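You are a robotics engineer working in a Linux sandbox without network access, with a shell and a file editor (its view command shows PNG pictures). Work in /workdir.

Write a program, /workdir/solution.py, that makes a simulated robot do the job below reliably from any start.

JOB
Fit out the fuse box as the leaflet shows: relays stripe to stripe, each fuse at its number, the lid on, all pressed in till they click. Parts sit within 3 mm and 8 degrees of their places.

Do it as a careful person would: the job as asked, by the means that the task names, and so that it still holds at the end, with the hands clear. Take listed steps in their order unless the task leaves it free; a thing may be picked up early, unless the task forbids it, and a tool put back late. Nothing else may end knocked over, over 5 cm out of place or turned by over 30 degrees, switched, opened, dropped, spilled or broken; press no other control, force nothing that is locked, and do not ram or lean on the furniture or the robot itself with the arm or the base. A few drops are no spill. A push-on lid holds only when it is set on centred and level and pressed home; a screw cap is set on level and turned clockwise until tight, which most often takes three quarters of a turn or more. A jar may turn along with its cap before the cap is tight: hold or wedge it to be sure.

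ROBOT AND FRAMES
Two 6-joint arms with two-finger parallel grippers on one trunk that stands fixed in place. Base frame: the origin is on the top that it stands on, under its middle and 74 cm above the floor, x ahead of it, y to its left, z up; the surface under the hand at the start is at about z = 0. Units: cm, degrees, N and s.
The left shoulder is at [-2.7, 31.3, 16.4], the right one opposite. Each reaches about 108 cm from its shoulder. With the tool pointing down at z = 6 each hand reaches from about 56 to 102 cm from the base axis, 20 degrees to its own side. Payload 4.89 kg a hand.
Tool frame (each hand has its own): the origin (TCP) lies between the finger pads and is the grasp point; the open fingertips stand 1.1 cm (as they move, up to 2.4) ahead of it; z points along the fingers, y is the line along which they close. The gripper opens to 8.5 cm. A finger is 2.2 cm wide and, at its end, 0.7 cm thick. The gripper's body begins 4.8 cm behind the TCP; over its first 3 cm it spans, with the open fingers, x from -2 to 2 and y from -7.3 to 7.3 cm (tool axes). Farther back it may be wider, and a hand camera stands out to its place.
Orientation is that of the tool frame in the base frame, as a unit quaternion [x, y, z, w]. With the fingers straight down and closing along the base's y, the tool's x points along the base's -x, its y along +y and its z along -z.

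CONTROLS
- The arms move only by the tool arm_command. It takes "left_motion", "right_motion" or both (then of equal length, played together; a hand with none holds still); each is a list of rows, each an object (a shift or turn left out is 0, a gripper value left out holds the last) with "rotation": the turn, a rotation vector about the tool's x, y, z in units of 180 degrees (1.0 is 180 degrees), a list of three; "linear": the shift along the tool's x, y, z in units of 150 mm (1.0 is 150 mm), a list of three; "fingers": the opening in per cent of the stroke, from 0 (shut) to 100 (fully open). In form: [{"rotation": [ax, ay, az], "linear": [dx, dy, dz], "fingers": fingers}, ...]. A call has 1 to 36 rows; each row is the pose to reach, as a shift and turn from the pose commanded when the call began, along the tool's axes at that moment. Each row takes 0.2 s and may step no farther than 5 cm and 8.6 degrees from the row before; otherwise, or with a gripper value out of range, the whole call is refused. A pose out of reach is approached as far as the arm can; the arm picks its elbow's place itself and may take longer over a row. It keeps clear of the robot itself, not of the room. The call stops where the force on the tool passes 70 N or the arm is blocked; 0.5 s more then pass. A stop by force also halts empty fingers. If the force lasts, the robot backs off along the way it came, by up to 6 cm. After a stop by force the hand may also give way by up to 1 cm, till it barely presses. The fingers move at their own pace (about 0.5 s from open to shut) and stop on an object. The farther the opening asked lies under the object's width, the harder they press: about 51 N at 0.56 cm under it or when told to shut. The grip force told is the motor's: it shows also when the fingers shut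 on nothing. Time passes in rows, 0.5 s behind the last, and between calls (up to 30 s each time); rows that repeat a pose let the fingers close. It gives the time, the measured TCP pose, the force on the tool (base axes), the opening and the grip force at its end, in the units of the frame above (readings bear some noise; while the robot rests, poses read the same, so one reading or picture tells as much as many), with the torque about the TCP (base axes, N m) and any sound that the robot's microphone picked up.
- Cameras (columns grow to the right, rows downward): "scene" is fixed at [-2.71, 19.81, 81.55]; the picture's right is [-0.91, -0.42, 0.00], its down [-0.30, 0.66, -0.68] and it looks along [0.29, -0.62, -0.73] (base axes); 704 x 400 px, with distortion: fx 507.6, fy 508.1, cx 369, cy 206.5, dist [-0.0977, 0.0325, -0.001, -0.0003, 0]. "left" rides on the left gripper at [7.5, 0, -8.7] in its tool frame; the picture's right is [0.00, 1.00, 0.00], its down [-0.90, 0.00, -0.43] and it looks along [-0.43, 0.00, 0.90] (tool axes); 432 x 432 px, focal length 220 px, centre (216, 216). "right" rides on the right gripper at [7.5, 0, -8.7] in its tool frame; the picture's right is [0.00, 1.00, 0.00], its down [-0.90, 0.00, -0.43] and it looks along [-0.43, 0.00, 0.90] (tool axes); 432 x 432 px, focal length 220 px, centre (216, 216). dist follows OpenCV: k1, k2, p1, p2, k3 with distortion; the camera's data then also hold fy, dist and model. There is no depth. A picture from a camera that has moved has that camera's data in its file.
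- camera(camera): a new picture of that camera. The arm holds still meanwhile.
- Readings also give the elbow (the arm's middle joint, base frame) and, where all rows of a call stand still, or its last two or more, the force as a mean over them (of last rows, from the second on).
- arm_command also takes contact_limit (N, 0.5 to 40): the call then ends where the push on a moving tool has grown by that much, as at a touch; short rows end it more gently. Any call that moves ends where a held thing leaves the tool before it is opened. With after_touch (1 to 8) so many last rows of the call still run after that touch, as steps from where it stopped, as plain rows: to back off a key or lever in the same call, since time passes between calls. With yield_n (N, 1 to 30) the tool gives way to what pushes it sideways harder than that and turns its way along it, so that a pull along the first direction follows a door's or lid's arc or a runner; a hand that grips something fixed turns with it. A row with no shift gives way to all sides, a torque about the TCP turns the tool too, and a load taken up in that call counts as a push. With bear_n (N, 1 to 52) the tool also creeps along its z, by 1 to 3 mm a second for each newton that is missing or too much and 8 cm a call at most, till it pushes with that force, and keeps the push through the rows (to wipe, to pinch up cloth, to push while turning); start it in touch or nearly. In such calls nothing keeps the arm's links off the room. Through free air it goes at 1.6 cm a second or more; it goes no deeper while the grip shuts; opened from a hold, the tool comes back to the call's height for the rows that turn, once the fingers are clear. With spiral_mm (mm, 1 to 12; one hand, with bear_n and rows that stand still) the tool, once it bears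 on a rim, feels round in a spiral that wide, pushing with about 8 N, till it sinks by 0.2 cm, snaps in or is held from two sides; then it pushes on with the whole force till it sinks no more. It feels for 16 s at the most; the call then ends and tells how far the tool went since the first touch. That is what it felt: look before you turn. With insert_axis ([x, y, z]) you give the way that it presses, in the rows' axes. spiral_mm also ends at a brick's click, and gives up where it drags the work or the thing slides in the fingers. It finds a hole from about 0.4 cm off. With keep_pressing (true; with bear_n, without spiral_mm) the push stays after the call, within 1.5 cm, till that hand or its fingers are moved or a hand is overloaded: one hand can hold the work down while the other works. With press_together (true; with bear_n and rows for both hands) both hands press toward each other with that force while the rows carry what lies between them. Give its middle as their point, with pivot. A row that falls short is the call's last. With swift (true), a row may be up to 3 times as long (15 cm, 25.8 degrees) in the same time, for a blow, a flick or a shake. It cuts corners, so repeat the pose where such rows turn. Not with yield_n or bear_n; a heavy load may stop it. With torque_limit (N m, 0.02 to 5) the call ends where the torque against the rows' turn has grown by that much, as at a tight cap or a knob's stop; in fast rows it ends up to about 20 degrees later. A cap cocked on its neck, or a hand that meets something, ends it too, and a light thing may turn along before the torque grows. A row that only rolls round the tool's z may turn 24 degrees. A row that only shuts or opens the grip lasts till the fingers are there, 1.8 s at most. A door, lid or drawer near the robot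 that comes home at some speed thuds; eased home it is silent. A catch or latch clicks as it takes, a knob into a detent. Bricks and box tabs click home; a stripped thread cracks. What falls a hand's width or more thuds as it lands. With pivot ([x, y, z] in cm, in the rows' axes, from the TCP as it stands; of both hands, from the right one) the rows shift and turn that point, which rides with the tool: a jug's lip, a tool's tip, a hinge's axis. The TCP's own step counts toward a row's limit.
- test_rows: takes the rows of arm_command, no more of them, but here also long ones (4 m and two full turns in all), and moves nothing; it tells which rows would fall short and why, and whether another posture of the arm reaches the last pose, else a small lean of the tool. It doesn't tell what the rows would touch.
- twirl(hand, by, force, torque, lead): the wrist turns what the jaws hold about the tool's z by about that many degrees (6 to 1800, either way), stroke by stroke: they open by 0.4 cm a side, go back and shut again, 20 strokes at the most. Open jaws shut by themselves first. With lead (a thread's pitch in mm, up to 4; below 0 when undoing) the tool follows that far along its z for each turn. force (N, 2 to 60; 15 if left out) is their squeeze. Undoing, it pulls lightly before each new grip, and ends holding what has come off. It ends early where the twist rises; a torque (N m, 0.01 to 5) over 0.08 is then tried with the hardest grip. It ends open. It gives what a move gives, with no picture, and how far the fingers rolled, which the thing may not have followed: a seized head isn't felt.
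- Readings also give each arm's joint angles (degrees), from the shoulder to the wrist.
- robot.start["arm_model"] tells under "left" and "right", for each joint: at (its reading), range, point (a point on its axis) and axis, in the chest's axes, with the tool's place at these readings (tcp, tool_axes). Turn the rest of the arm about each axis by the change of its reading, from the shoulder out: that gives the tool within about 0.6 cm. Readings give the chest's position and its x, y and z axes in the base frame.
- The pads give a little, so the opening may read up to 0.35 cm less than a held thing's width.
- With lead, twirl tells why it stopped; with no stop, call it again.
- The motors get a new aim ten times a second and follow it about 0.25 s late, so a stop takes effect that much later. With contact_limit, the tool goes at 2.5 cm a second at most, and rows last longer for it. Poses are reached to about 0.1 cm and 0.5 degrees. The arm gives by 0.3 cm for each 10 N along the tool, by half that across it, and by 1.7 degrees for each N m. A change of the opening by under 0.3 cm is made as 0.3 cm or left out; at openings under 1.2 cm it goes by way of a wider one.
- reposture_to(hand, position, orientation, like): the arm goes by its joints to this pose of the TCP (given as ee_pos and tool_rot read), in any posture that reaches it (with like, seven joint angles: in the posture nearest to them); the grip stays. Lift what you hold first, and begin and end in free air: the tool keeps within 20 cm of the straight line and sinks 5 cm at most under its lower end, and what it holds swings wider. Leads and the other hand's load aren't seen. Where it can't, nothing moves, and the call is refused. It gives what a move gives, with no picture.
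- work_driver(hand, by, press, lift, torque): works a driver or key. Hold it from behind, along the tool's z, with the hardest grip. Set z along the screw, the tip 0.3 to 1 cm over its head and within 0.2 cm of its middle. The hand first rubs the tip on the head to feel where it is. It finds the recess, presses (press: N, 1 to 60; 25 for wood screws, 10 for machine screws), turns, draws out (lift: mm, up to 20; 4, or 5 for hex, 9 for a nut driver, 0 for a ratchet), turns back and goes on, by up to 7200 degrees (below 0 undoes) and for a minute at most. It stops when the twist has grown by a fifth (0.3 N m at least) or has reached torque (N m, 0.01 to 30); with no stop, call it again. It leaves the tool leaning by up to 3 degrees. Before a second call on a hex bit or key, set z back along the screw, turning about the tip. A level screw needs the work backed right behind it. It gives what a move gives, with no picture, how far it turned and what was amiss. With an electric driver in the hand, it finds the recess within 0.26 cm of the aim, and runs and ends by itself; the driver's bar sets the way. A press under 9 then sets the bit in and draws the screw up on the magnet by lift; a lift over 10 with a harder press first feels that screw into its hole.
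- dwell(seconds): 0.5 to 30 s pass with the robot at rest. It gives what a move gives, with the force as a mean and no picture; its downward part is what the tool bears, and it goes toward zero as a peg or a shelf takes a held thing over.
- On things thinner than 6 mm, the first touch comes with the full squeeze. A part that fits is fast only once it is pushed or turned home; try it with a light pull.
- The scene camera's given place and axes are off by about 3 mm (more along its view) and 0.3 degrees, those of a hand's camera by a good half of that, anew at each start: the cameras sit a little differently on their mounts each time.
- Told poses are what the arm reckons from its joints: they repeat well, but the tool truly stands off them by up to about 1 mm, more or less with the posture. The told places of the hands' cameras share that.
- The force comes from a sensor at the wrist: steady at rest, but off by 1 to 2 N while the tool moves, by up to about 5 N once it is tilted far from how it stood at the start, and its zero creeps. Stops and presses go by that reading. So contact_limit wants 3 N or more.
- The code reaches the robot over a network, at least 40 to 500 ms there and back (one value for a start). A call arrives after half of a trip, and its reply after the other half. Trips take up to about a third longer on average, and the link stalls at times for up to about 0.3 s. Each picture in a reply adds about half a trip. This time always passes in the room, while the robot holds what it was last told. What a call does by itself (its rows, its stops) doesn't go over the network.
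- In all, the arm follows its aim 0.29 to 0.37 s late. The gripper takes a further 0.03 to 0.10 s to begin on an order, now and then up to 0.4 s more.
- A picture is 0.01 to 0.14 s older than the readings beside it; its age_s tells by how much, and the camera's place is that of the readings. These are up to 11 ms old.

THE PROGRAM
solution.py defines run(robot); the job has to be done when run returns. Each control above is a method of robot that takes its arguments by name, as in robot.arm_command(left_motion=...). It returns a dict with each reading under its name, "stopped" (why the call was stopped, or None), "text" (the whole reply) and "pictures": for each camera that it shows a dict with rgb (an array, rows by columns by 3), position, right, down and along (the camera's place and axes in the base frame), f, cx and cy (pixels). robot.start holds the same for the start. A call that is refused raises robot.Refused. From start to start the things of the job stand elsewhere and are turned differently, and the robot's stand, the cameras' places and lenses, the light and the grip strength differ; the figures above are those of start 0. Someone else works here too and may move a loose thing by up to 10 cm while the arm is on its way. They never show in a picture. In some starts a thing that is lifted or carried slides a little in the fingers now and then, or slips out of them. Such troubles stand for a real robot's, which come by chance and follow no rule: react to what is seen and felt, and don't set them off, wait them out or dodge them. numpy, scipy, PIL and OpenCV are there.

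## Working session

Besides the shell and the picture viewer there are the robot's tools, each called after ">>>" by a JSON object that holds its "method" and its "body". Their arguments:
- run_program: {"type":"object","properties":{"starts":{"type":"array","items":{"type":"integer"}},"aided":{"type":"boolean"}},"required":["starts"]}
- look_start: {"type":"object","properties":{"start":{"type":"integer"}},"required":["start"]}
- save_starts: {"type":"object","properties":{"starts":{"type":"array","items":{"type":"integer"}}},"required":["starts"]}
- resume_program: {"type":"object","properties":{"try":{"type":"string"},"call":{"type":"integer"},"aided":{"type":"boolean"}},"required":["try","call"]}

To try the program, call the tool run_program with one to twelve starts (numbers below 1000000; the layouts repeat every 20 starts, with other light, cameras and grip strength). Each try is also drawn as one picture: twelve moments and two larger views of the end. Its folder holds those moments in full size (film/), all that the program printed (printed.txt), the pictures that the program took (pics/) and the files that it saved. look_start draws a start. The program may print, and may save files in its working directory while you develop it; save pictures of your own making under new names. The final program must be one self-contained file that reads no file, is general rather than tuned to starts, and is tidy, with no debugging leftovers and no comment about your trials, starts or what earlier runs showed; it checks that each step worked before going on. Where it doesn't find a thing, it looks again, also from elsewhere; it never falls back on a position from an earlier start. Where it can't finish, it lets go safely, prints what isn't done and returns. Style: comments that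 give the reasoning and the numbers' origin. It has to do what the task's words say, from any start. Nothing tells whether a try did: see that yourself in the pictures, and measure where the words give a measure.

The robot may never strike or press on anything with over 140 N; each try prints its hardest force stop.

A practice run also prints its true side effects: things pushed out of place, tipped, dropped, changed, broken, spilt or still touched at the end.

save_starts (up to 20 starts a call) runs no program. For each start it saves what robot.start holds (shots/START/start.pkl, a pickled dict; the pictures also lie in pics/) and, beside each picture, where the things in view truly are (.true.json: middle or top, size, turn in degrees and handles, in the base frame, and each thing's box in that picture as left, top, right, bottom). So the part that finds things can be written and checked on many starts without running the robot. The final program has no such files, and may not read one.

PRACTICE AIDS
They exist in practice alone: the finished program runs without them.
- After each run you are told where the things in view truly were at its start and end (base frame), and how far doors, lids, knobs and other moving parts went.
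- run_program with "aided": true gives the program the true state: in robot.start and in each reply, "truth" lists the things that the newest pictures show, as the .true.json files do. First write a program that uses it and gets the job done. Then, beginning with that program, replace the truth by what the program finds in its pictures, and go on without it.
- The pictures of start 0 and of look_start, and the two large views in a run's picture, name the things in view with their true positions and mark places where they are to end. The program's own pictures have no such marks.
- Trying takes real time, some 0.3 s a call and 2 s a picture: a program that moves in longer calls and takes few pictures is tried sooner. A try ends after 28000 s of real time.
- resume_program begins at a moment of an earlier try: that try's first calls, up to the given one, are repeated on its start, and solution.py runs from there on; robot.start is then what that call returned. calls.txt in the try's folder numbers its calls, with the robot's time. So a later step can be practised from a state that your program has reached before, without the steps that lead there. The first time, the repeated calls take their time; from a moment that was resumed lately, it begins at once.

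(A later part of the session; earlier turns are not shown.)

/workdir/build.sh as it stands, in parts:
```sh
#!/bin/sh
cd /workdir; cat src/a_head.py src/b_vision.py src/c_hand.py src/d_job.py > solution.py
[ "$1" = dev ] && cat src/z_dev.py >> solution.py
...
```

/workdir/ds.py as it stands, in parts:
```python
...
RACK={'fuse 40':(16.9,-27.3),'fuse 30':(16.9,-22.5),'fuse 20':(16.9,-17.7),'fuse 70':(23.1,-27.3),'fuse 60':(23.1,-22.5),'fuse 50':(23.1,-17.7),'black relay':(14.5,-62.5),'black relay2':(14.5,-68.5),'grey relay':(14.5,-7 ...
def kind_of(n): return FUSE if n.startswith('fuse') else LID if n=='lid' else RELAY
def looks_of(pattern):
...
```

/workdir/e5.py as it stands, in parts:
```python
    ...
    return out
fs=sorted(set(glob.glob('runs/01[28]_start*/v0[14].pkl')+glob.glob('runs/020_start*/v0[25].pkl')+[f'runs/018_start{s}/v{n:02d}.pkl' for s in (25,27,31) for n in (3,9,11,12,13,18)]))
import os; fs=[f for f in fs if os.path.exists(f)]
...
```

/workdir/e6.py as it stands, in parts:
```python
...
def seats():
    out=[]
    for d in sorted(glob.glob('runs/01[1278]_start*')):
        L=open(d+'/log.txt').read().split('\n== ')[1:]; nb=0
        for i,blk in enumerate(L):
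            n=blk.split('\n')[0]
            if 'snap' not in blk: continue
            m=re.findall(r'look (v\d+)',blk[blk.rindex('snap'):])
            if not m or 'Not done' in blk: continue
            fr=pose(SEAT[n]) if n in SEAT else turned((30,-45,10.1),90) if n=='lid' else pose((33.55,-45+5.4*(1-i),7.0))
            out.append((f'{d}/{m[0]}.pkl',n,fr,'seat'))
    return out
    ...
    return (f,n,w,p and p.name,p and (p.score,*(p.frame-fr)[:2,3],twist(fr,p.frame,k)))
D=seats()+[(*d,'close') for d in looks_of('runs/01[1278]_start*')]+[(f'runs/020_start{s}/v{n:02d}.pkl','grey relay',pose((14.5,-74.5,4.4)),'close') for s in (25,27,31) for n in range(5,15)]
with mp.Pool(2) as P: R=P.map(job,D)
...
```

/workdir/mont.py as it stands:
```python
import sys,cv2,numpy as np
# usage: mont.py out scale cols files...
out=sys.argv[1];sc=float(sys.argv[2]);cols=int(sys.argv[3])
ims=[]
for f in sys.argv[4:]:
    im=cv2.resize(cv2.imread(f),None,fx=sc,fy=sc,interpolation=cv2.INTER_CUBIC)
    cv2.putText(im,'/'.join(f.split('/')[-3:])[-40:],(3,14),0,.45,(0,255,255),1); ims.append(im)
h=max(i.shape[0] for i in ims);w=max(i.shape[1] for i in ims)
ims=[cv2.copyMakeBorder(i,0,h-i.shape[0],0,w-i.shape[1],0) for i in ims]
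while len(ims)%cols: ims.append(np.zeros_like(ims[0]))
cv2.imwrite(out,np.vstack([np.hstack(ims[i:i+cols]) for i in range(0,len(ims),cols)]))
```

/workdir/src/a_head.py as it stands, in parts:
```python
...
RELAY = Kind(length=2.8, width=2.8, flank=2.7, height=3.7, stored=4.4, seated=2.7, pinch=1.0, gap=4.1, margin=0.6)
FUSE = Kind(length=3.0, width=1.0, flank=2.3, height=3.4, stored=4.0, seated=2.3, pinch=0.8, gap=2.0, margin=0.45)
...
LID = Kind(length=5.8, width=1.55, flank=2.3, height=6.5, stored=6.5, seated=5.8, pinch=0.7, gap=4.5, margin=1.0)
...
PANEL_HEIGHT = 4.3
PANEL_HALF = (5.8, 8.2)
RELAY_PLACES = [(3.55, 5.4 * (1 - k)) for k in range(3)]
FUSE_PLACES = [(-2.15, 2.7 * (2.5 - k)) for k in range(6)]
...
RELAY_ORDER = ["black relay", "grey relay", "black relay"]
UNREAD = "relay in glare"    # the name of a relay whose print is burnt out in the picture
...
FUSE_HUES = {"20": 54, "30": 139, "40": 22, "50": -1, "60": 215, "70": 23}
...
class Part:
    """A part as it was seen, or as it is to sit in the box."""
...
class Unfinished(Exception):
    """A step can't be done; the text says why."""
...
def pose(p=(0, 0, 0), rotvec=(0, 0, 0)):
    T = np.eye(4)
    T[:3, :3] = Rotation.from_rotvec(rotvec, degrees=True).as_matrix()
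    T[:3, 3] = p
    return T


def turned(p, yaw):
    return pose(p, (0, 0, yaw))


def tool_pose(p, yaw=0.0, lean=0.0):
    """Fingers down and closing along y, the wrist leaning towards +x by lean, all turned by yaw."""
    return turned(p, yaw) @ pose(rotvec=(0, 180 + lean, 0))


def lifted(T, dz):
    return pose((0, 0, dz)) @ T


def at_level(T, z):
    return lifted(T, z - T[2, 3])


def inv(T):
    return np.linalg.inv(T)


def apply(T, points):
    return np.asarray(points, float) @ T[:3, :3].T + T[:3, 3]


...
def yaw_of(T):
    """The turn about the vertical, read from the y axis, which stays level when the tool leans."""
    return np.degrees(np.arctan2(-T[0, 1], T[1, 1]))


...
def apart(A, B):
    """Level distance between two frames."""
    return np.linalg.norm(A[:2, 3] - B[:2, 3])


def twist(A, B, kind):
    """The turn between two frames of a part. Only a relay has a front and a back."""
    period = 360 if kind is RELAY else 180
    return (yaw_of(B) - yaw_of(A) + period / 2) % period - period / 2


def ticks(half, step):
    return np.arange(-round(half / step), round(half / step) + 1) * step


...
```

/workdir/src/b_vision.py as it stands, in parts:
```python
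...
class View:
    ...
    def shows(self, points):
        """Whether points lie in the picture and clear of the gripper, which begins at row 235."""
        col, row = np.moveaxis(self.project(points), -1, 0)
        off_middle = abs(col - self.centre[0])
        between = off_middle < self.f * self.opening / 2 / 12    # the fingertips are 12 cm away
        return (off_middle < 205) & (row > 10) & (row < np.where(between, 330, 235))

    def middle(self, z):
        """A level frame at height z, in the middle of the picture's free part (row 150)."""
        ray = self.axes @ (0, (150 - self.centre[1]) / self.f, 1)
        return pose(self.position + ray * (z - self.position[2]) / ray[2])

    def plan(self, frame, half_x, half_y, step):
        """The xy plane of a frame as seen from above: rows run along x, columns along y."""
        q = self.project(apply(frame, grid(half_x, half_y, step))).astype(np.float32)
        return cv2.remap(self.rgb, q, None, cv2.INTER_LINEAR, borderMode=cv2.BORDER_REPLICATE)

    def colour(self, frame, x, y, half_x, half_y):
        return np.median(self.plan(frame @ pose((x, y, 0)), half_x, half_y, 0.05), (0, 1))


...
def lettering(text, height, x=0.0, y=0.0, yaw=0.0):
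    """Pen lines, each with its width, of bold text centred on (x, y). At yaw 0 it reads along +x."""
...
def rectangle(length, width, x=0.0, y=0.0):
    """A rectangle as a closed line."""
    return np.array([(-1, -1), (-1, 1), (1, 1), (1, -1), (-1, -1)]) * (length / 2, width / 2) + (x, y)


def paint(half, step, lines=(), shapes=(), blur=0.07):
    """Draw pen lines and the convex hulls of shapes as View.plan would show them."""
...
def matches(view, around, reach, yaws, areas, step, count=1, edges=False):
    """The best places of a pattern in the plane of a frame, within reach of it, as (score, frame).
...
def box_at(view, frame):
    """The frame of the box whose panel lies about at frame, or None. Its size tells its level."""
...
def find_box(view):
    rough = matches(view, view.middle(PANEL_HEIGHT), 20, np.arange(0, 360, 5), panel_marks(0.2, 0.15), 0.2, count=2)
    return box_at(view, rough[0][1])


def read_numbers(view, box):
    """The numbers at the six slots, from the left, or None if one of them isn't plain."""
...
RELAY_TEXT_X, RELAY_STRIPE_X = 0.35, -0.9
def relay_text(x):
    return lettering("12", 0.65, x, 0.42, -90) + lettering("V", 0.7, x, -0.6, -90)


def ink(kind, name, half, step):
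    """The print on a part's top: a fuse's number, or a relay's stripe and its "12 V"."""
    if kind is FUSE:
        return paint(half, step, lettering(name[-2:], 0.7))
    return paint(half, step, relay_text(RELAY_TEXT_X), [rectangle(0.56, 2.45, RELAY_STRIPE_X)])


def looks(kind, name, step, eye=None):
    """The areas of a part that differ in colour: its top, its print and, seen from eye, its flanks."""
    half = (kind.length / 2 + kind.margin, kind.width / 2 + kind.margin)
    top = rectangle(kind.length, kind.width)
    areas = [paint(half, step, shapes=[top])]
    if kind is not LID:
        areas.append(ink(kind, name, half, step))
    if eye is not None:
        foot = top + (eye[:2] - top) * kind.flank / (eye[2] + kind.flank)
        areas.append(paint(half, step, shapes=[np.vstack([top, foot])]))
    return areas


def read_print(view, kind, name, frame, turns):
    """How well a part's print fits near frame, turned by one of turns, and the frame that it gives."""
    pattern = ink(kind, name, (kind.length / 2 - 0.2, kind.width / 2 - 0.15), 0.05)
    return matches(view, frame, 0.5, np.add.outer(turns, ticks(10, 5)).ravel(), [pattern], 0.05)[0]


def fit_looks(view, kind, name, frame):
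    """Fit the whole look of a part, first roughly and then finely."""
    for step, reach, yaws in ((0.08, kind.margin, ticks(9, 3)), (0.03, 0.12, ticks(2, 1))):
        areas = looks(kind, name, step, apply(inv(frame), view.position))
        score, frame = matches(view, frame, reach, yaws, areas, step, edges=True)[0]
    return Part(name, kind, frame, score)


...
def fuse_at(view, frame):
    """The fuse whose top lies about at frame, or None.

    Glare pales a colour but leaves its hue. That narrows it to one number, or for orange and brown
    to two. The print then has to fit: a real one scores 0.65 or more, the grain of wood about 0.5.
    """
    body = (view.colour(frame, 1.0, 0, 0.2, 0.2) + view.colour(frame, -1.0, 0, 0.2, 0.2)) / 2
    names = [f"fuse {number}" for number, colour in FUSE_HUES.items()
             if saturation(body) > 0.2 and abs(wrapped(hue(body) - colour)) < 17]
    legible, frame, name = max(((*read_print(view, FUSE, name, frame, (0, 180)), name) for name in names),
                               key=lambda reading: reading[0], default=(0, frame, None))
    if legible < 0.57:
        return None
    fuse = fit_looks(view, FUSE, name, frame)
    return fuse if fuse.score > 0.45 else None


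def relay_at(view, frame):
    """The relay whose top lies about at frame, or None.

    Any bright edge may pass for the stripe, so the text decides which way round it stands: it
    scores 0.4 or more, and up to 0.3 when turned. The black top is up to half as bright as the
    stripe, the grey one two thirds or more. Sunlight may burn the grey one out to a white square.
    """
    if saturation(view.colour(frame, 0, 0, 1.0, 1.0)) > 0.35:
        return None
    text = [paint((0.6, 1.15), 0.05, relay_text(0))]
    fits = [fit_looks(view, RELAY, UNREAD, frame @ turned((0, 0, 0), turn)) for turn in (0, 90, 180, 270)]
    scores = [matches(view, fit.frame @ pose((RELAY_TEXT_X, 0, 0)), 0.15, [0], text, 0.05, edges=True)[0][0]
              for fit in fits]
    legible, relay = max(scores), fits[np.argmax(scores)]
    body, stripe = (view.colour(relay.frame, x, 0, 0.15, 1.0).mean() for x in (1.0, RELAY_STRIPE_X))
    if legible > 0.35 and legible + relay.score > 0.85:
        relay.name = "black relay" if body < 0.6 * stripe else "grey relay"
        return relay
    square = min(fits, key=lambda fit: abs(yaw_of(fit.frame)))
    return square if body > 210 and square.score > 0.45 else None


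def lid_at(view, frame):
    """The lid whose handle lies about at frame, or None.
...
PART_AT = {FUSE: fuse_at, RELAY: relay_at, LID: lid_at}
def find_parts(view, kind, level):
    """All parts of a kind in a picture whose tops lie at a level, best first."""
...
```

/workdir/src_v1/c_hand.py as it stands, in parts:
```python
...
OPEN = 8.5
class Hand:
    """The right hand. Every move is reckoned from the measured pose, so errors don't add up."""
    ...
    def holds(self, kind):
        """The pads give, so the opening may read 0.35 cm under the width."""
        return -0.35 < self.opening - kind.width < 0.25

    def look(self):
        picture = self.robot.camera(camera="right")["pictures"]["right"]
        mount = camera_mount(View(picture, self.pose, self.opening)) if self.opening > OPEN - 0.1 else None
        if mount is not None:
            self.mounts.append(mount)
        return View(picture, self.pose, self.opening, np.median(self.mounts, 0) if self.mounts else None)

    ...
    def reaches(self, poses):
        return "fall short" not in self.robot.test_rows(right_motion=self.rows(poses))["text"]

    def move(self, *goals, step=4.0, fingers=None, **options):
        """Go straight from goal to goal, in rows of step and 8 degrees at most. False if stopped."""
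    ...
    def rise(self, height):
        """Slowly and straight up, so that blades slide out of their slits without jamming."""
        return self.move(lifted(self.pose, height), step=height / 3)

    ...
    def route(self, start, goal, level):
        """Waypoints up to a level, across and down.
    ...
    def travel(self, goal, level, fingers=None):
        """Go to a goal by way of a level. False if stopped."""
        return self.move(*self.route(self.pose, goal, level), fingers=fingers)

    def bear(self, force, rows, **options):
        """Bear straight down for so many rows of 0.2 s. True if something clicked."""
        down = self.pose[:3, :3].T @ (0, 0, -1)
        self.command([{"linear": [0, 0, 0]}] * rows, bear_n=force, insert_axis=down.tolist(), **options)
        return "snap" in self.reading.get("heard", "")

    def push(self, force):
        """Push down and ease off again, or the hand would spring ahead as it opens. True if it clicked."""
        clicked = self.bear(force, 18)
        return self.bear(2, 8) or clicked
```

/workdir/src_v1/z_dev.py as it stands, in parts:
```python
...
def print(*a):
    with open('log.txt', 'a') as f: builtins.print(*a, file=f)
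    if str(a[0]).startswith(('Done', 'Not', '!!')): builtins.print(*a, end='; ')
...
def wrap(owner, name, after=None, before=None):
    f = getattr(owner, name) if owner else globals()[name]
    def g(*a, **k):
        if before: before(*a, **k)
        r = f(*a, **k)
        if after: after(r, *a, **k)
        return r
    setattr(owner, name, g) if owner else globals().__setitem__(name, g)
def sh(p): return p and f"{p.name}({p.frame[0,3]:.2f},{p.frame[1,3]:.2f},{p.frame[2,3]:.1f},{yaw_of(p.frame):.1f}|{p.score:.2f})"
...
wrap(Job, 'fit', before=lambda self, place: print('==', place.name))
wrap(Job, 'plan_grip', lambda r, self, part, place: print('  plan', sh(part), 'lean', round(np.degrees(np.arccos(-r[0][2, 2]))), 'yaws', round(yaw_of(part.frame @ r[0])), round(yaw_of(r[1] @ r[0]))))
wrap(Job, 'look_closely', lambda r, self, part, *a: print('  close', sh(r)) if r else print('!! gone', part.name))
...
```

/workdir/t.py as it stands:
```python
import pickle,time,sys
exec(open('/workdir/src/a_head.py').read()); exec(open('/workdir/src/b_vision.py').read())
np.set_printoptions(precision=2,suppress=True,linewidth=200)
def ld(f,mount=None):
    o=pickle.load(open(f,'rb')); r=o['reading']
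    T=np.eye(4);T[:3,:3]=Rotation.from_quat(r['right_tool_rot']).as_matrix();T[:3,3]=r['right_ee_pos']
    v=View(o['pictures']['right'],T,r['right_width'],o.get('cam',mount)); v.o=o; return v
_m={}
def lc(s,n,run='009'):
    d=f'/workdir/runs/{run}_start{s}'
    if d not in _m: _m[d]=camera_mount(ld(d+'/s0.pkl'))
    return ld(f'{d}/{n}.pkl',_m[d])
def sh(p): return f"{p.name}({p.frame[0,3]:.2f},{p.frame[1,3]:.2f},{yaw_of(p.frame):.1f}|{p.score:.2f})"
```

```bash
cd /workdir && cat > e7.py <<'EOF'
from ds import *
import multiprocessing as mp,os
cv2.setNumThreads(1)
src=open('e6.py').read(); exec(src[src.index('SEAT='):src.index('def job')])
def job(d):
    f,n,fr,w=d; v=ld(f)
    if not v.shows(fr[:3,3]): return None
    p=relay_at(v,fr)
    if not p: return None
    body,stripe=(v.colour(p.frame,x,0,0.15,1.0).mean() for x in (1.0,RELAY_STRIPE_X))
    step=0.05; A=looks(RELAY,'r',step,apply(inv(p.frame),v.position)); half=2.0
    pl=v.plan(p.frame,half,half,step).mean(2)
    sil=pl[A[2]>0.97]; fl=pl[(A[2]>0.97)&(A[0]<0.03)]
    return (f,n,w,body,stripe,np.percentile(sil,5),np.median(fl) if len(fl)>20 else np.nan,len(fl))
D=[d for d in seats()+[(*d,'close') for d in looks_of('runs/01[1278]_start*')] if 'relay' in d[1]]+[(f'runs/020_start{s}/v{n:02d}.pkl','grey relay',pose((14.5,-74.5,4.4)),'close') for s in (25,27,31) for n in range(5,15)]
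for f in glob.glob('runs/01[28]_start*/v04.pkl')+glob.glob('runs/020_start*/v0[25].pkl')+[f'runs/018_start{s}/v{n:02d}.pkl' for s in (25,27,31) for n in (5,9)]:
    for y,n in((-62.5,'black'),(-68.5,'black'),(-74.5,'grey')): D.append((f,n,pose((14.5,y,4.4)),'far'))
with mp.Pool(2) as P: R=[r for r in P.map(job,D) if r]
pickle.dump(R,open('/tmp/R7.pkl','wb'))
for w in('far','close','seat'):
  for g in('black','grey'):
    S=[r for r in R if r[1].startswith(g) and r[2]==w]; A=np.array([r[3:] for r in S],float); sl=slice(-6,None) if g=='black' else slice(0,6)
    fl=A[:,3]/A[:,1]; fl=fl[np.isfinite(fl)]
    print(w,g,len(S),'top',np.sort(A[:,0]/A[:,1])[sl],'p5',np.sort(A[:,2]/A[:,1])[sl],'flank',np.sort(fl)[sl],len(fl))
    if g=='black': print('     worst',max(S,key=lambda r:r[3]/r[4])[0])
EOF
time python3 e7.py
```

```text
far black 57 top [0.51 0.57 0.61 0.66 0.74 0.78] p5 [0.38 0.39 0.39 0.41 0.42 0.46] flank [0.39 0.39 0.41 0.42 0.45 0.46] 57
     worst runs/018_start31/v05.pkl
far grey 29 top [0.83 0.85 0.85 0.86 0.87 0.88] p5 [0.36 0.41 0.41 0.42 0.44 0.44] flank [0.4  0.43 0.45 0.46 0.46 0.51] 29
close black 40 top [0.38 0.39 0.45 0.45 0.47 0.57] p5 [0.34 0.34 0.34 0.34 0.36 0.45] flank [0.37 0.38 0.38 0.38 0.39 0.45] 40
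     worst runs/018_start31/v12.pkl
close grey 52 top [0.65 0.66 0.76 0.76 0.79 0.79] p5 [0.3  0.39 0.44 0.48 0.48 0.48] flank [0.3  0.4  0.44 0.46 0.46 0.47] 46
seat black 39 top [0.23 0.23 0.23 0.24 0.25 0.25] p5 [0.23 0.23 0.23 0.23 0.25 0.25] flank [0.34 0.34 0.34 0.34 0.34 0.35] 39
     worst runs/018_start27/v06.pkl
seat grey 18 top [0.57 0.57 0.62 0.62 0.62 0.63] p5 [0.44 0.44 0.45 0.47 0.48 0.48] flank [0.43 0.45 0.47 0.49 0.49 0.5 ] 18
real	1m9.631s
user	2m15.371s
sys	0m1.638s
```

```bash
cd /workdir && python3 - <<'EOF'
p='src/b_vision.py'; s=open(p).read()
s=s.replace('''    scores 0.4 or more, and up to 0.3 when turned. The black top is up to half as bright as the
    stripe, the grey one two thirds or more. Sunlight may burn the grey one out to a white square.''','''    scores 0.4 or more, and up to 0.3 when turned. The black top is a third as bright as the stripe,
    the grey one about two thirds; glare raises both, and may burn the grey one out to a white square.''')
s=s.replace("body < 0.6 * stripe","body < 0.53 * stripe")
a=s.index('def ink'); b=s.index('def fit_looks')
s=s[:a]+'''def ink(kind, name, half, step):
    """The print on a part's top: a fuse's number, or a relay's stripe and its "12 V"."""
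    if kind is FUSE:
        return paint(half, step, lettering(name[-2:], 0.7))
    return paint(half, step, relay_text(RELAY_TEXT_X), [rectangle(0.56, 2.45, RELAY_STRIPE_X)])


def looks(kind, name, step, eye=None):
    """The areas of a part that differ in colour: its top, its print and, seen from eye, its flanks."""
    half = (kind.length / 2 + kind.margin, kind.width / 2 + kind.margin)
    top = rectangle(kind.length, kind.width)
    areas = [paint(half, step, shapes=[top])]
    if kind is not LID:
        areas.append(ink(kind, name, half, step))
    if eye is not None:
        foot = top + (eye[:2] - top) * kind.flank / (eye[2] + kind.flank)
        areas.append(paint(half, step, shapes=[np.vstack([top, foot])]))
    return areas


'''+s[b:]
s=s.replace('''    legible, frame, name = max(((*read_print(view, FUSE, name, frame, (0, 180)), name) for name in names),
                               key=lambda reading: reading[0], default=(0, frame, None))
''','''    yaws = np.add.outer((0, 180), ticks(10, 5)).ravel()
    readings = [(*matches(view, frame, 0.5, yaws, [ink(FUSE, name, (1.3, 0.35), 0.05)], 0.05)[0], name) for name in names]
    legible, frame, name = max(readings, key=lambda reading: reading[0], default=(0, frame, None))
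''')
open(p,'w').write(s)
EOF
cat > src/d_job.py <<'EOF'
# ------------------------------------------------------------------------------------------ the job

# Views of the table within the right arm's reach. The first three, ahead and to both sides, show
# all of it. The others are for a second look: nearer, from in between, and at the table's far end.
LOOKOUTS = [tool_pose(p, 0, 12) for p in ((33, -45, 22), (28, -22, 20), (28, -68, 24), (31, -57, 17),
                                          (24, -78, 20), (38, -74, 28), (31, -33, 17), (26, -20, 14))]
# Close looks, as height over the grip and further lean. Glare that spoils one view has moved in
# the next, and the leaning hand throws its shadow on the part.
CLOSE_LOOKS = ((4.5, 0), (5, 18), (5, 32), (8, 0), (3.5, 25), (12, 0))


class Job:
    def __init__(self, robot):
        self.hand = Hand(robot)
        self.box = None
        self.seen = []      # parts that wait to be fitted
        self.origin = None  # the tool's pose where it took the part that it holds
        self.to_do = RELAY_ORDER + [f"fuse {number}" for number in FUSE_HUES] + ["lid"]

    @property
    def table(self):
        return self.box[2, 3] - PANEL_HEIGHT

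    def clear_level(self, depth=2.4):
        """The tool's level at which what hangs depth under it clears the seated relays by 2.5 cm."""
        return self.box[2, 3] + RELAY.seated + 2.5 + depth

    # ---- looking

    def views(self, lookouts):
        """Go to each of the lookouts that is in reach, and look."""
        for lookout in lookouts:
            if self.hand.try_travel(lookout, max(lookout[2, 3], 20), OPEN):
                yield self.hand.look()

    def measure_box(self, view):
        """If a picture shows the box, measure it from close above and return the slots' numbers."""
        rough = find_box(view)
        if rough is None:
            return None
        for close in self.views([rough @ tool_pose((2, 0, height), 0, 10) for height in (7, 10)]):
            box = box_at(close, rough)
            numbers = read_numbers(close, box) if box is not None and self.hand.mounts else None
            if numbers:
                self.box = box
                return numbers
        return None

    def survey(self):
        """Find the box and the parts round it. Returns the slots' numbers."""
        views, numbers = [], None
        for view in self.views(LOOKOUTS):
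            views.append(view)
            numbers = numbers or self.measure_box(view)
            if numbers and len(views) >= 3:
                for view, kind in product(views, PART_AT):
                    self.note_parts(view, kind)
                return numbers
        raise Unfinished("no fuse box with readable numbers was found")

    def note_parts(self, view, kind):
        """Remember the waiting parts of a kind that a picture shows, each from its best view."""
        for part in find_parts(view, kind, self.table + kind.stored):
            # Those in the box don't count, nor their pictures on the leaflet, 40 cm wide, behind it.
            x, y = (inv(self.box) @ part.frame)[:2, 3]
            if x > -PANEL_HALF[0] and abs(y) < (20 if x > PANEL_HALF[0] else PANEL_HALF[1]):
                continue
            known = [other for other in self.seen if other.kind is kind and apart(other.frame, part.frame) < 1.5]
            if all(part.score > other.score for other in known):
                self.seen = [other for other in self.seen if other not in known] + [part]

    def candidates(self, place):
        """Parts that may belong at a place, the likeliest first. When they run out, look round twice.

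        A name read from afar may be wrong, so the others of its kind are worth a close look too.
        """
        nearest_first = sorted(LOOKOUTS[:3], key=lambda lookout: apart(lookout, self.hand.pose))
        views = self.views((nearest_first + LOOKOUTS[3:]) * 2)
        while True:
            likely = [p for p in self.seen if p.name == place.name or p.kind is place.kind and not p.examined]
            if likely:
                part = max(likely, key=lambda p: (p.name == place.name, p.name == UNREAD, p.score))
                self.seen.remove(part)
                yield part
            elif view := next(views, None):
                self.note_parts(view, place.kind)
            else:
                return

    # ---- picking up

    def plan_grip(self, part, place):
        """The tool's pose in the part's frame, and the place's frame, such that both are in reach.

        Near the arm's column the wrist has to lean outwards. It leans about the line along which
        the fingers close, so the pads stay flat on the part. Fuses and the lid fit both ways round.
        """
        kind, hand = part.kind, self.hand
        leans = (0, 10, 25) if kind is LID else (10, 25, 38, 48)
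        options = []
        for lean, flip, turn in product(leans, (0, 180), (0,) if kind is RELAY else (0, 180)):
            # The pads are taken to bear 1.5 cm ahead of the tool's origin.
            grip = tool_pose((0, 0, -kind.pinch), flip, lean) @ pose((0, 0, -1.5))
            seat = place.frame @ turned((0, 0, 0), turn)
            yaws = np.array([yaw_of(part.frame @ grip), yaw_of(seat @ grip)])
            options.append((abs(yaws).sum() + abs(yaws[0] - yaws[1]) + 2 * lean, grip, seat))
        for _, grip, seat in sorted(options, key=lambda option: option[0]):
            take, put = lifted(part.frame @ grip, -0.3), lifted(seat @ grip, -0.3)
            level = self.clear_level(kind.height + grip[2, 3])
            if hand.reaches(hand.route(hand.pose, take, self.clear_level()) + hand.route(take, put, level)):
                return grip, seat
        return None

    def examine(self, part, place):
        """The part as seen from just above, with the plan for its grip. None if it isn't there."""
        kind, greys = part.kind, 0
        for height, lean in CLOSE_LOOKS:
            plan = self.plan_grip(part, place)
            if plan is None:
                return None
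            above = lifted(part.frame @ plan[0], height) @ pose(rotvec=(0, lean, 0))
            if not self.hand.try_travel(above, self.clear_level(), kind.gap):
                continue
            found = PART_AT[kind](self.hand.look(), part.frame)
            if found is None or found.name == UNREAD:
                continue
            turn = twist(part.frame, found.frame, kind)
            part = Part(found.name, kind, turned(found.frame[:3, 3], yaw_of(part.frame) + turn), found.score, True)
            # Glare can make a black relay look grey in one view, but never a grey one black.
            greys += part.name == "grey relay"
            if abs(turn) < 15 and (part.name != "grey relay" or greys >= 2):
                return part, *plan
        return None

    def take(self, part, grip):
        """Go down over a part and shut the fingers. True if they hold it; grip then is as it came out."""
        hand, goal = self.hand, part.frame @ grip
        if hand.move(lifted(goal, 3.5), lifted(goal, 2.5), goal, step=1.5, contact_limit=8):
            hand.grip(0)
            if hand.holds(part.kind):
                # Shutting centres the part and squares it; along the pads it is where it was seen.
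                grip[[0, 2], 3] = (inv(part.frame) @ hand.pose)[[0, 2], 3]
                self.origin = hand.pose
                return True
            hand.grip(part.kind.gap)
        hand.rise(4.5)
        return False

    def pick(self, place):
        """Take a part for a place. Returns the tool's pose at which it would be seated there."""
        misses = 0
        for candidate in self.candidates(place):
            if examined := self.examine(candidate, place):
                part, grip, seat = examined
                if part.name == place.name:
                    if self.take(part, grip):
                        return seat @ grip
                    misses += 1
                    if misses == 4:
                        raise Unfinished(f"the {place.name} couldn't be gripped")
                self.seen.append(part)
        raise Unfinished(f"no {place.name} was found standing within reach")

    # ---- putting in

    def carry(self, kind, goal):
        """Bring the held part to 2.8 cm above a pose of the tool. False if it is lost or held up.

        Blades go in by 1.1 cm; the rest is for a part that has slid down in the fingers.
        """
        hand = self.hand
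        hand.rise(2)
        if hand.holds(kind):
            hand.travel(lifted(goal, 5 if kind is LID else 3.5), self.clear_level(kind.height))
        if hand.holds(kind):
            hand.move(lifted(goal, 3.1), lifted(goal, 2.8), step=1.0, contact_limit=8)
        return hand.holds(kind) and apart(hand.pose, goal) < 0.5

    def insert(self, kind, seated):
        """From above its place, press the held part in till it clicks. seated is the tool's pose then.

        A part that stands on the rim of its slot is felt into it, in a wider spiral each time.
        """
        hand = self.hand
        for spiral in (4, 6, 9):
            if hand.push(45) or hand.bear(45, 3, spiral_mm=spiral) or hand.push(52):
                return True
            hand.rise(2.8)    # it may have gone in askew and jammed
            hand.move(lifted(seated, 3.1), lifted(seated, 2.8), step=1.0, contact_limit=8)
            if not hand.holds(kind):
                break
        return False

    def put_back(self, kind):
        """Set a part that is still held down where it was taken, and let go."""
        hand = self.hand
        if hand.holds(kind):
            self.carry(kind, self.origin)
            hand.move(self.origin, step=0.5, contact_limit=5)
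        hand.grip(kind.gap)
        hand.rise(4.5)

    def check(self, place):
        """Back away from a fitted part, and see that it sits within 3 mm and 8 degrees of its place."""
        hand, seated = self.hand, self.hand.pose
        for height in (4.5, 8, 12):
            hand.move(lifted(seated, height), step=2)
            part = PART_AT[place.kind](hand.look(), place.frame)
            if part and apart(part.frame, place.frame) < 0.3 and abs(twist(part.frame, place.frame, place.kind)) < 8:
                return
        raise Unfinished(f"the {place.name} isn't seen in its place")

    def fit(self, place):
        """Fetch a part and press it in. If it slips out or won't go in, begin again with a new grip."""
        kind = place.kind
        for _ in range(4):
            seated = self.pick(place)
            if self.carry(kind, seated) and self.insert(kind, seated):
                self.hand.grip(kind.gap)
                self.check(place)
                self.to_do.remove(place.name)
                return
            self.put_back(kind)
        raise Unfinished(f"the {place.name} didn't click in")

    def work(self):
        numbers = self.survey()
        places = [Part(name, RELAY, self.box @ pose((*p, RELAY.seated))) for name, p in zip(RELAY_ORDER, RELAY_PLACES)]
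        places += [Part(f"fuse {n}", FUSE, self.box @ pose((*p, FUSE.seated))) for n, p in zip(numbers, FUSE_PLACES)]
        places.append(Part("lid", LID, self.box @ turned((0, 0, LID.seated), 90)))
        for place in places:
            self.fit(place)


def move_left_hand_aside(robot):
    """The idle hand starts where the right wrist may lean over the fuses: 15 cm left, 5 cm up."""
    shift = Rotation.from_quat(robot.start["left_tool_rot"]).inv().apply((0, 15, 5))
    robot.arm_command(left_motion=[{"linear": (shift / 15 * k / 5).tolist()} for k in range(1, 6)])


def run(robot):
    move_left_hand_aside(robot)
    job = Job(robot)
    try:
        job.work()
        print("Done: three relays, six fuses and the lid have clicked in.")
    except Unfinished as why:
        print(f"Not done: {why}. Still to fit: {', '.join(job.to_do)}.")
    job.hand.move(at_level(job.hand.pose, 24))    # the hand is empty by now, and goes up clear of it all
EOF
python3 - <<'EOF'
p='/workdir/src/c_hand.py'; s=open(p).read()
s=s.replace('''    def bear(self''','''    def try_travel(self, goal, level, fingers):
        """Travel there if all of the way is in reach. True if it arrived."""
        return self.reaches(self.route(self.pose, goal, level)) and self.travel(goal, level, fingers)

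    def bear(self''')
open(p,'w').write(s)
p='/workdir/src/z_dev.py'; s=open(p).read()
s=s[:s.index("wrap(Job, 'plan_grip'")]+'''wrap(Job, 'plan_grip', lambda r, self, part, place: print('  plan', sh(part), 'lean', round(np.degrees(np.arccos(-r[0][2, 2]))), 'yaws', round(yaw_of(part.frame @ r[0])), round(yaw_of(r[1] @ r[0]))) if r else print('!! no plan', sh(part)))
wrap(Job, 'examine', lambda r, self, part, place: (print('  close', sh(r[0])), r[0].name == part.name == place.name or print('!! renamed', part.name, '>', r[0].name, 'for', place.name)) if r else print('!! gone', sh(part)))
wrap(Job, 'survey', lambda r, self: print('survey', r, self.box[:3, 3], round(yaw_of(self.box), 2), [sh(p) for p in self.seen]))
wrap(Job, 'take', lambda r, self, part, grip: r or print('!! missed', part.name))
wrap(Job, 'put_back', before=lambda self, kind: print('!! put back' if self.hand.holds(kind) else '!! slipped', self.hand.pose[:3, 3]))
for _k, _f in list(PART_AT.items()):
    def _g(view, frame, _f=_f):
        r = _f(view, frame)
        if view.opening < 8: print('    reads', sh(r))
        return r
    PART_AT[_k] = _g
'''
open(p,'w').write(s)
EOF
./build.sh dev && echo built
cat > e8.py <<'EOF'
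from ds import *
import multiprocessing as mp,os
cv2.setNumThreads(1)
def job(d):
    f,k=d; v=ld(f); t0=time.process_time(); P=find_parts(v,k,k.stored); dt=time.process_time()-t0; o=[]
    for p in P:
        x,y=p.frame[0,3]-30,p.frame[1,3]+45
        if x>-5.8 and abs(y)<(20 if x>5.8 else 8.2): continue
        n=min(RACK,key=lambda n:np.hypot(*(p.frame[:2,3]-RACK[n])))
        true=n if np.hypot(*(p.frame[:2,3]-RACK[n]))<0.8 and kind_of(n) is k else None
        o.append((true,p))
    return f,k,dt,o
D=[(f'{d}/v{n:02d}.pkl',k) for d in sorted(glob.glob('runs/01[28]_start*')) for n,ks in((1,(LID,FUSE,RELAY)),(3,(FUSE,)),(4,(RELAY,LID))) for k in ks]
with mp.Pool(2) as P: R=P.map(job,D)
import collections; C=collections.defaultdict(list)
for f,k,dt,o in R:
    if f.endswith('v03.pkl'): C[f[5:16]].append(f"fuses {sum(t==p.name for t,p in o)}")
    for t,p in o:
        if k is LID or k==LID: C[f[5:16]].append(f[-6:-4]+sh(p))
        elif t is None or t.replace('relay2','relay')!=p.name: C[f[5:16]].append(f'{f[-6:-4]} {t}?={sh(p)}')
    if f.endswith('v04.pkl') and k==RELAY: C[f[5:16]].append(f"relays {sum(t is not None for t,p in o)}")
for k,v in C.items(): print(k,'; '.join(v))
print(np.mean([r[2] for r in R]),max(r[2] for r in R))
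EOF
time python3 e8.py
```

```text
built
012_start17 01 None?=fuse 40(16.95,-27.44,-1.0|0.82); 01 None?=black relay(14.58,-62.51,-0.0|0.88); fuses 0; 03 None?=fuse 20(16.99,-17.81,-0.0|0.89); 03 None?=fuse 60(23.18,-22.55,-0.0|0.86); 03 None?=fuse 30(16.99,-22.57,1.0|0.84); 04 None?=black relay(14.56,-68.57,-0.0|0.87); 04 None?=black relay(14.53,-62.59,-0.0|0.86); 04 None?=grey relay(14.59,-74.54,-0.0|0.71); 04 None?=relay in glare(34.14,-68.09,-2.0|0.68); relays 0; 04lid(31.22,-69.62,86.0|0.72)
012_start18 01 None?=fuse 40(16.88,-27.33,-0.0|0.83); 01 None?=black relay(14.40,-62.37,-0.0|0.89); fuses 0; 03 None?=fuse 20(16.91,-17.77,1.0|0.89); 03 None?=fuse 60(23.06,-22.52,-0.0|0.85); 04 None?=black relay(14.39,-62.42,-0.0|0.88); 04 None?=black relay(14.42,-68.42,-0.0|0.86); 04 None?=grey relay(14.42,-74.36,-0.0|0.85); relays 0
012_start19 01 None?=fuse 40(17.08,-27.25,-1.0|0.80); 01 None?=black relay(14.50,-62.35,-0.0|0.87); fuses 0; 03 None?=fuse 20(17.07,-17.66,-0.0|0.86); 03 None?=fuse 60(23.18,-22.44,-0.0|0.85); 03 None?=fuse 30(16.99,-22.42,1.0|0.84); 04 None?=black relay(14.59,-68.45,-0.0|0.84); 04 None?=black relay(14.61,-62.45,-0.0|0.83); 04 None?=grey relay(14.61,-74.40,-0.0|0.79); relays 0; 04lid(28.54,-67.14,84.0|0.87)
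012_start20 01 None?=fuse 40(16.97,-27.41,-1.0|0.86); 01 None?=black relay(14.51,-62.56,-0.0|0.87); fuses 0; 03 None?=fuse 60(23.17,-22.54,-0.0|0.89); 03 None?=fuse 40(16.99,-27.32,-1.0|0.86); 03 None?=fuse 20(17.00,-17.77,-0.0|0.81); 04 None?=black relay(14.47,-62.57,-0.0|0.89); 04 None?=black relay(14.47,-68.57,-0.0|0.83); 04 None?=grey relay(14.44,-74.55,-1.0|0.79); relays 0
012_start21 01 None?=fuse 40(16.96,-27.33,-2.0|0.81); 01 None?=black relay(14.48,-62.36,-0.0|0.87); fuses 0; 03 None?=fuse 20(16.92,-17.75,1.0|0.89); 03 None?=fuse 60(23.05,-22.50,-0.0|0.83); 03 None?=fuse 30(16.90,-22.48,1.0|0.81); 04 None?=black relay(14.49,-62.47,-0.0|0.82); 04 None?=black relay(14.49,-68.45,-0.0|0.79); 04 None?=grey relay(14.52,-74.39,-0.0|0.64); relays 0; 04lid(29.52,-69.87,110.0|0.83)
012_start22 01 None?=fuse 40(16.79,-27.29,-0.0|0.82); 01 None?=black relay(14.55,-62.44,-0.0|0.90); fuses 0; 03 None?=fuse 20(16.82,-17.75,1.0|0.87); 03 None?=fuse 60(23.02,-22.48,-0.0|0.85); 03 None?=fuse 30(16.83,-22.47,-0.0|0.84); 04 None?=black relay(14.47,-62.49,-0.0|0.87); 04 None?=black relay(14.53,-68.49,-0.0|0.86); 04 None?=grey relay(14.58,-74.44,-1.0|0.77); relays 0; 04lid(32.35,-67.49,90.0|0.81)
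018_start23 01 None?=fuse 40(16.88,-27.26,-0.0|0.82); 01 None?=black relay(14.51,-62.39,-0.0|0.87); fuses 0; 03 None?=fuse 20(16.90,-17.68,1.0|0.88); 03 None?=fuse 30(16.90,-22.46,-0.0|0.84); 03 None?=fuse 60(23.09,-22.46,1.0|0.84); 04 None?=black relay(14.42,-62.47,-0.0|0.84); 04 None?=black relay(14.42,-68.47,-0.0|0.81); 04 None?=grey relay(14.45,-74.45,-0.0|0.79); relays 0; 04lid(28.01,-70.74,110.0|0.89)
018_start24 01 None?=fuse 40(17.00,-27.41,-0.0|0.82); 01 None?=black relay(14.68,-62.41,-0.0|0.87); fuses 0; 03 None?=fuse 20(17.06,-17.78,-1.0|0.86); 03 None?=fuse 60(23.17,-22.51,1.0|0.85); 03 None?=fuse 30(17.03,-22.49,-0.0|0.84); 03 None?=fuse 40(17.03,-27.27,-0.0|0.73); 04 None?=black relay(14.59,-62.53,-0.0|0.84); 04 None?=black relay(14.59,-68.50,-0.0|0.77); 04 None?=grey relay(14.59,-74.48,1.0|0.76); relays 0; 04lid(28.29,-68.84,110.0|0.88)
018_start25 01 None?=fuse 40(16.98,-27.33,-0.0|0.85); 01 None?=black relay(14.58,-62.39,-0.0|0.79); fuses 0; 03 None?=fuse 20(16.98,-17.72,-0.0|0.91); 03 None?=fuse 60(23.16,-22.47,-0.0|0.87); 03 None?=fuse 30(16.98,-22.47,-1.0|0.86); 04 None?=black relay(14.50,-62.44,-0.0|0.82); 04 None?=relay in glare(14.56,-74.44,-0.0|0.80); 04 None?=black relay(14.50,-68.44,-0.0|0.75); relays 0; 04lid(25.62,-71.40,85.0|0.69)
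018_start26 01 None?=fuse 40(16.93,-27.33,-1.0|0.79); 01 None?=black relay(14.43,-62.47,-0.0|0.87); fuses 0; 03 None?=fuse 60(23.08,-22.50,-0.0|0.86); 03 None?=fuse 20(16.92,-17.73,1.0|0.85); 03 None?=fuse 30(16.89,-22.48,-0.0|0.82); 04 None?=black relay(14.47,-62.52,-0.0|0.87); 04 None?=black relay(14.45,-68.49,-0.0|0.83); 04 None?=grey relay(14.41,-74.47,-1.0|0.74); relays 0; 04lid(31.24,-68.86,93.0|0.73)
018_start27 01 None?=black relay(14.56,-62.41,-0.0|0.79); fuses 0; 03 None?=fuse 60(23.17,-22.46,-0.0|0.80); 04 None?=black relay(14.59,-62.54,-0.0|0.79); 04 None?=relay in glare(14.59,-74.49,-0.0|0.75); 04 None?=black relay(14.56,-68.51,-0.0|0.73); relays 0; 04lid(27.07,-71.28,105.0|0.86)
018_start28 01 None?=black relay(14.43,-62.39,-0.0|0.87); fuses 0; 03 None?=fuse 60(23.09,-22.44,-0.0|0.88); 03 None?=fuse 20(16.94,-17.66,-0.0|0.86); 03 None?=fuse 30(16.91,-22.42,-1.0|0.84); 04 None?=black relay(14.43,-68.46,-1.0|0.88); 04 None?=black relay(14.45,-62.46,-1.0|0.86); 04 None?=grey relay(14.45,-74.44,-1.0|0.78); relays 0
018_start29 01 None?=black relay(14.58,-62.41,-0.0|0.86); fuses 0; 03 None?=fuse 20(17.01,-17.73,-1.0|0.86); 03 None?=fuse 60(23.14,-22.50,-0.0|0.84); 03 None?=fuse 30(17.00,-22.48,1.0|0.82); 04 None?=black relay(14.54,-68.46,-0.0|0.86); 04 None?=black relay(14.54,-62.49,-0.0|0.86); 04 None?=grey relay(14.59,-74.43,-0.0|0.78); relays 0; 04lid(29.78,-72.63,75.0|0.73)
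018_start30 01 None?=fuse 40(16.89,-27.18,-1.0|0.82); 01 None?=black relay(14.53,-62.34,-0.0|0.87); fuses 0; 03 None?=fuse 20(17.01,-17.75,1.0|0.88); 03 None?=fuse 60(23.16,-22.49,-0.0|0.86); 03 None?=fuse 30(17.00,-22.49,-0.0|0.80); 04 None?=black relay(14.45,-62.43,-0.0|0.86); 04 None?=black relay(14.48,-68.46,-0.0|0.82); 04 None?=grey relay(14.53,-74.43,-0.0|0.80); relays 0; 04lid(25.80,-70.92,86.0|0.86)
018_start31 01 None?=fuse 40(17.01,-27.38,-0.0|0.82); 01 None?=fuse 40(17.32,-66.81,-90.0|0.54); 01 None?=black relay(14.61,-62.41,-0.0|0.74); fuses 0; 03 None?=fuse 20(17.06,-17.73,-0.0|0.87); 03 None?=fuse 60(23.18,-22.48,-0.0|0.82); 03 None?=fuse 30(17.04,-22.46,-0.0|0.81); 04 None?=black relay(14.55,-62.52,-0.0|0.79); 04 None?=grey relay(14.55,-68.49,-1.0|0.66); 04 None?=relay in glare(14.63,-74.46,-0.0|0.55); relays 0
018_start32 01 None?=fuse 40(17.04,-27.42,-1.0|0.80); 01 None?=black relay(14.52,-62.44,-0.0|0.86); fuses 0; 03 None?=fuse 60(23.13,-22.51,-0.0|0.84); 03 None?=fuse 20(17.04,-17.76,-0.0|0.81); 03 None?=fuse 30(16.98,-22.52,-0.0|0.79); 04 None?=black relay(14.51,-62.50,-0.0|0.83); 04 None?=black relay(14.51,-68.47,-0.0|0.81); 04 None?=grey relay(14.51,-74.47,1.0|0.70); relays 0; 04lid(27.16,-69.23,81.0|0.91)
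018_start33 01 None?=fuse 40(16.99,-27.34,-1.0|0.80); 01 None?=black relay(14.53,-62.41,-0.0|0.86); fuses 0; 03 None?=fuse 20(16.94,-17.69,1.0|0.89); 03 None?=fuse 60(23.16,-22.45,-1.0|0.85); 03 None?=fuse 30(16.97,-22.45,1.0|0.85); 04 None?=black relay(14.49,-62.50,-0.0|0.85); 04 None?=black relay(14.49,-68.48,-0.0|0.78); 04 None?=grey relay(14.52,-74.43,-0.0|0.73); relays 0; 04lid(29.26,-68.15,76.0|0.80)
018_start34 01 None?=fuse 40(16.92,-27.25,1.0|0.84); 01 None?=black relay(14.55,-62.39,-0.0|0.86); fuses 0; 03 None?=fuse 20(16.91,-17.69,-1.0|0.89); 03 None?=fuse 30(16.93,-22.47,-0.0|0.86); 03 None?=fuse 60(23.09,-22.46,-0.0|0.85); 04 None?=black relay(14.51,-62.43,-0.0|0.83); 04 None?=black relay(14.53,-68.41,-0.0|0.83); 04 None?=grey relay(14.56,-74.41,-1.0|0.77); relays 0
2.6386303640370374 6.452206887999992
real	2m37.603s
user	4m43.106s
sys	0m2.707s
```

```bash
cd /workdir && python3 - <<'EOF'
s=open('e8.py').read()
s=s.replace("f,k=d; v=ld(f)","f,k=d; k=[x for x in PART_AT if x==k][0]; v=ld(f)")
open('e8.py','w').write(s)
EOF
time python3 e8.py
```

```text
012_start17 fuses 6; relays 3; 04lid(31.22,-69.62,86.0|0.72)
012_start18 fuses 6; 04 None?=relay in glare(12.41,-68.50,-0.0|0.47); relays 3
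012_start19 fuses 6; relays 3; 04lid(28.54,-67.14,84.0|0.87)
012_start20 fuses 6; relays 3
012_start21 fuses 6; 04 None?=relay in glare(12.51,-68.47,-0.0|0.47); relays 3; 04lid(29.52,-69.87,110.0|0.83)
012_start22 fuses 6; 04 None?=relay in glare(12.54,-68.47,1.0|0.49); relays 3; 04lid(32.35,-67.49,90.0|0.81)
018_start23 fuses 6; relays 3; 04lid(28.01,-70.74,110.0|0.89)
018_start24 fuses 6; relays 3; 04lid(28.29,-68.84,110.0|0.88)
018_start25 fuses 6; 04 grey relay?=relay in glare(14.56,-74.44,-0.0|0.80); relays 3; 04lid(25.62,-71.40,85.0|0.69)
018_start26 fuses 6; relays 3; 04lid(31.24,-68.86,93.0|0.73)
018_start27 01 fuse 70?=fuse 40(23.25,-27.35,179.0|0.74); fuses 5; 04 grey relay?=relay in glare(14.59,-74.49,-0.0|0.75); relays 3; 04lid(27.07,-71.28,105.0|0.86)
018_start28 fuses 6; relays 3
018_start29 fuses 6; relays 3; 04lid(29.78,-72.63,75.0|0.73)
018_start30 fuses 6; relays 3; 04lid(25.80,-70.92,86.0|0.86)
018_start31 01 fuse 70?=fuse 40(23.24,-27.37,-180.0|0.75); 01 None?=fuse 40(17.32,-66.81,-90.0|0.54); fuses 6; 04 black relay2?=grey relay(14.55,-68.49,-1.0|0.66); 04 grey relay?=relay in glare(14.63,-74.46,-0.0|0.55); 04 None?=relay in glare(12.60,-68.52,-0.0|0.48); relays 3
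018_start32 fuses 6; 04 None?=relay in glare(12.53,-68.52,-0.0|0.48); relays 3; 04lid(27.16,-69.23,81.0|0.91)
018_start33 fuses 6; 04 None?=relay in glare(12.49,-68.50,-0.0|0.51); relays 3; 04lid(29.26,-68.15,76.0|0.80)
018_start34 fuses 6; 04 None?=relay in glare(12.52,-68.46,-0.0|0.49); relays 3
2.6947856669166663 6.849153998000006
real	2m34.832s
user	4m48.722s
sys	0m3.061s
```

```bash
cd /workdir && cat > e9.py <<'EOF'
from ds import *
for d in ('012_start18','012_start20','018_start28','018_start31','018_start34','018_start25','012_start17'):
    L=open(f'runs/{d}/log.txt').read(); print(d,re.findall(r"lid\([^)]*\)",L)[:3])
    v=ld(f'runs/{d}/v04.pkl'); step=LID.margin/3.2
    for e in (False,True):
        r=matches(v,v.middle(6.5),22,np.arange(0,180,15),looks(LID,'',step),step,count=10,edges=e)
        print('  edges',e,[(i,round(s,2),f[:2,3].round(1).tolist(),(lambda p:p and round(p.score,2))(lid_at(v,f))) for i,(s,f) in enumerate(r) if 22<f[0,3]<38 and -78<f[1,3]<-62])
EOF
python3 e9.py; python3 mont.py /tmp/a.png 1 5 runs/{012_start18,012_start20,018_start28,018_start31,018_start34}/v04.png
```

```text
012_start18 ['lid(29.12,-72.52,6.4,80.0|0.90)', 'lid(29.12,-72.52,6.4,80.0|0.90)', 'lid(29.20,-72.69,6.4,81.0|0.94)']
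  edges False [(0, 0.7, [28.9, -72.4], 0.73)]
  edges True [(5, 0.22, [28.9, -72.4], 0.73)]
012_start20 ['lid(31.17,-71.92,6.5,90.0|0.86)', 'lid(31.17,-71.92,6.5,90.0|0.86)', 'lid(31.20,-72.03,6.5,90.0|0.93)']
  edges False [(0, 0.61, [30.9, -72.0], 0.72)]
  edges True []
018_start28 ['lid(30.75,-69.30,6.5,96.0|0.88)', 'lid(30.75,-69.30,6.5,96.0|0.88)', 'lid(30.88,-69.29,6.5,96.0|0.93)']
  edges False [(0, 0.65, [30.6, -69.3], 0.66)]
  edges True []
018_start31 []
  edges False [(0, 0.63, [28.7, -71.4], None)]
  edges True [(2, 0.24, [28.9, -71.7], None), (6, 0.19, [27.9, -70.1], None), (8, 0.18, [22.0, -69.3], None), (9, 0.17, [27.4, -72.9], None)]
018_start34 ['lid(30.97,-70.90,6.5,90.0|0.85)', 'lid(30.97,-70.90,6.5,90.0|0.85)', 'lid(31.00,-71.09,6.5,89.0|0.92)']
  edges False [(0, 0.65, [30.7, -70.8], 0.69)]
  edges True []
018_start25 ['lid(25.65,-71.30,6.5,84.0|0.63)']
  edges False [(3, 0.45, [25.5, -71.2], 0.69)]
  edges True [(0, 0.37, [25.5, -71.5], 0.69)]
012_start17 ['lid(31.19,-69.62,6.5,87.0|0.91)', 'lid(31.19,-69.62,6.5,87.0|0.91)', 'lid(31.22,-69.70,6.5,86.0|0.94)']
  edges False [(0, 0.7, [31.1, -69.6], 0.72)]
  edges True [(2, 0.27, [31.1, -69.6], 0.72)]
```

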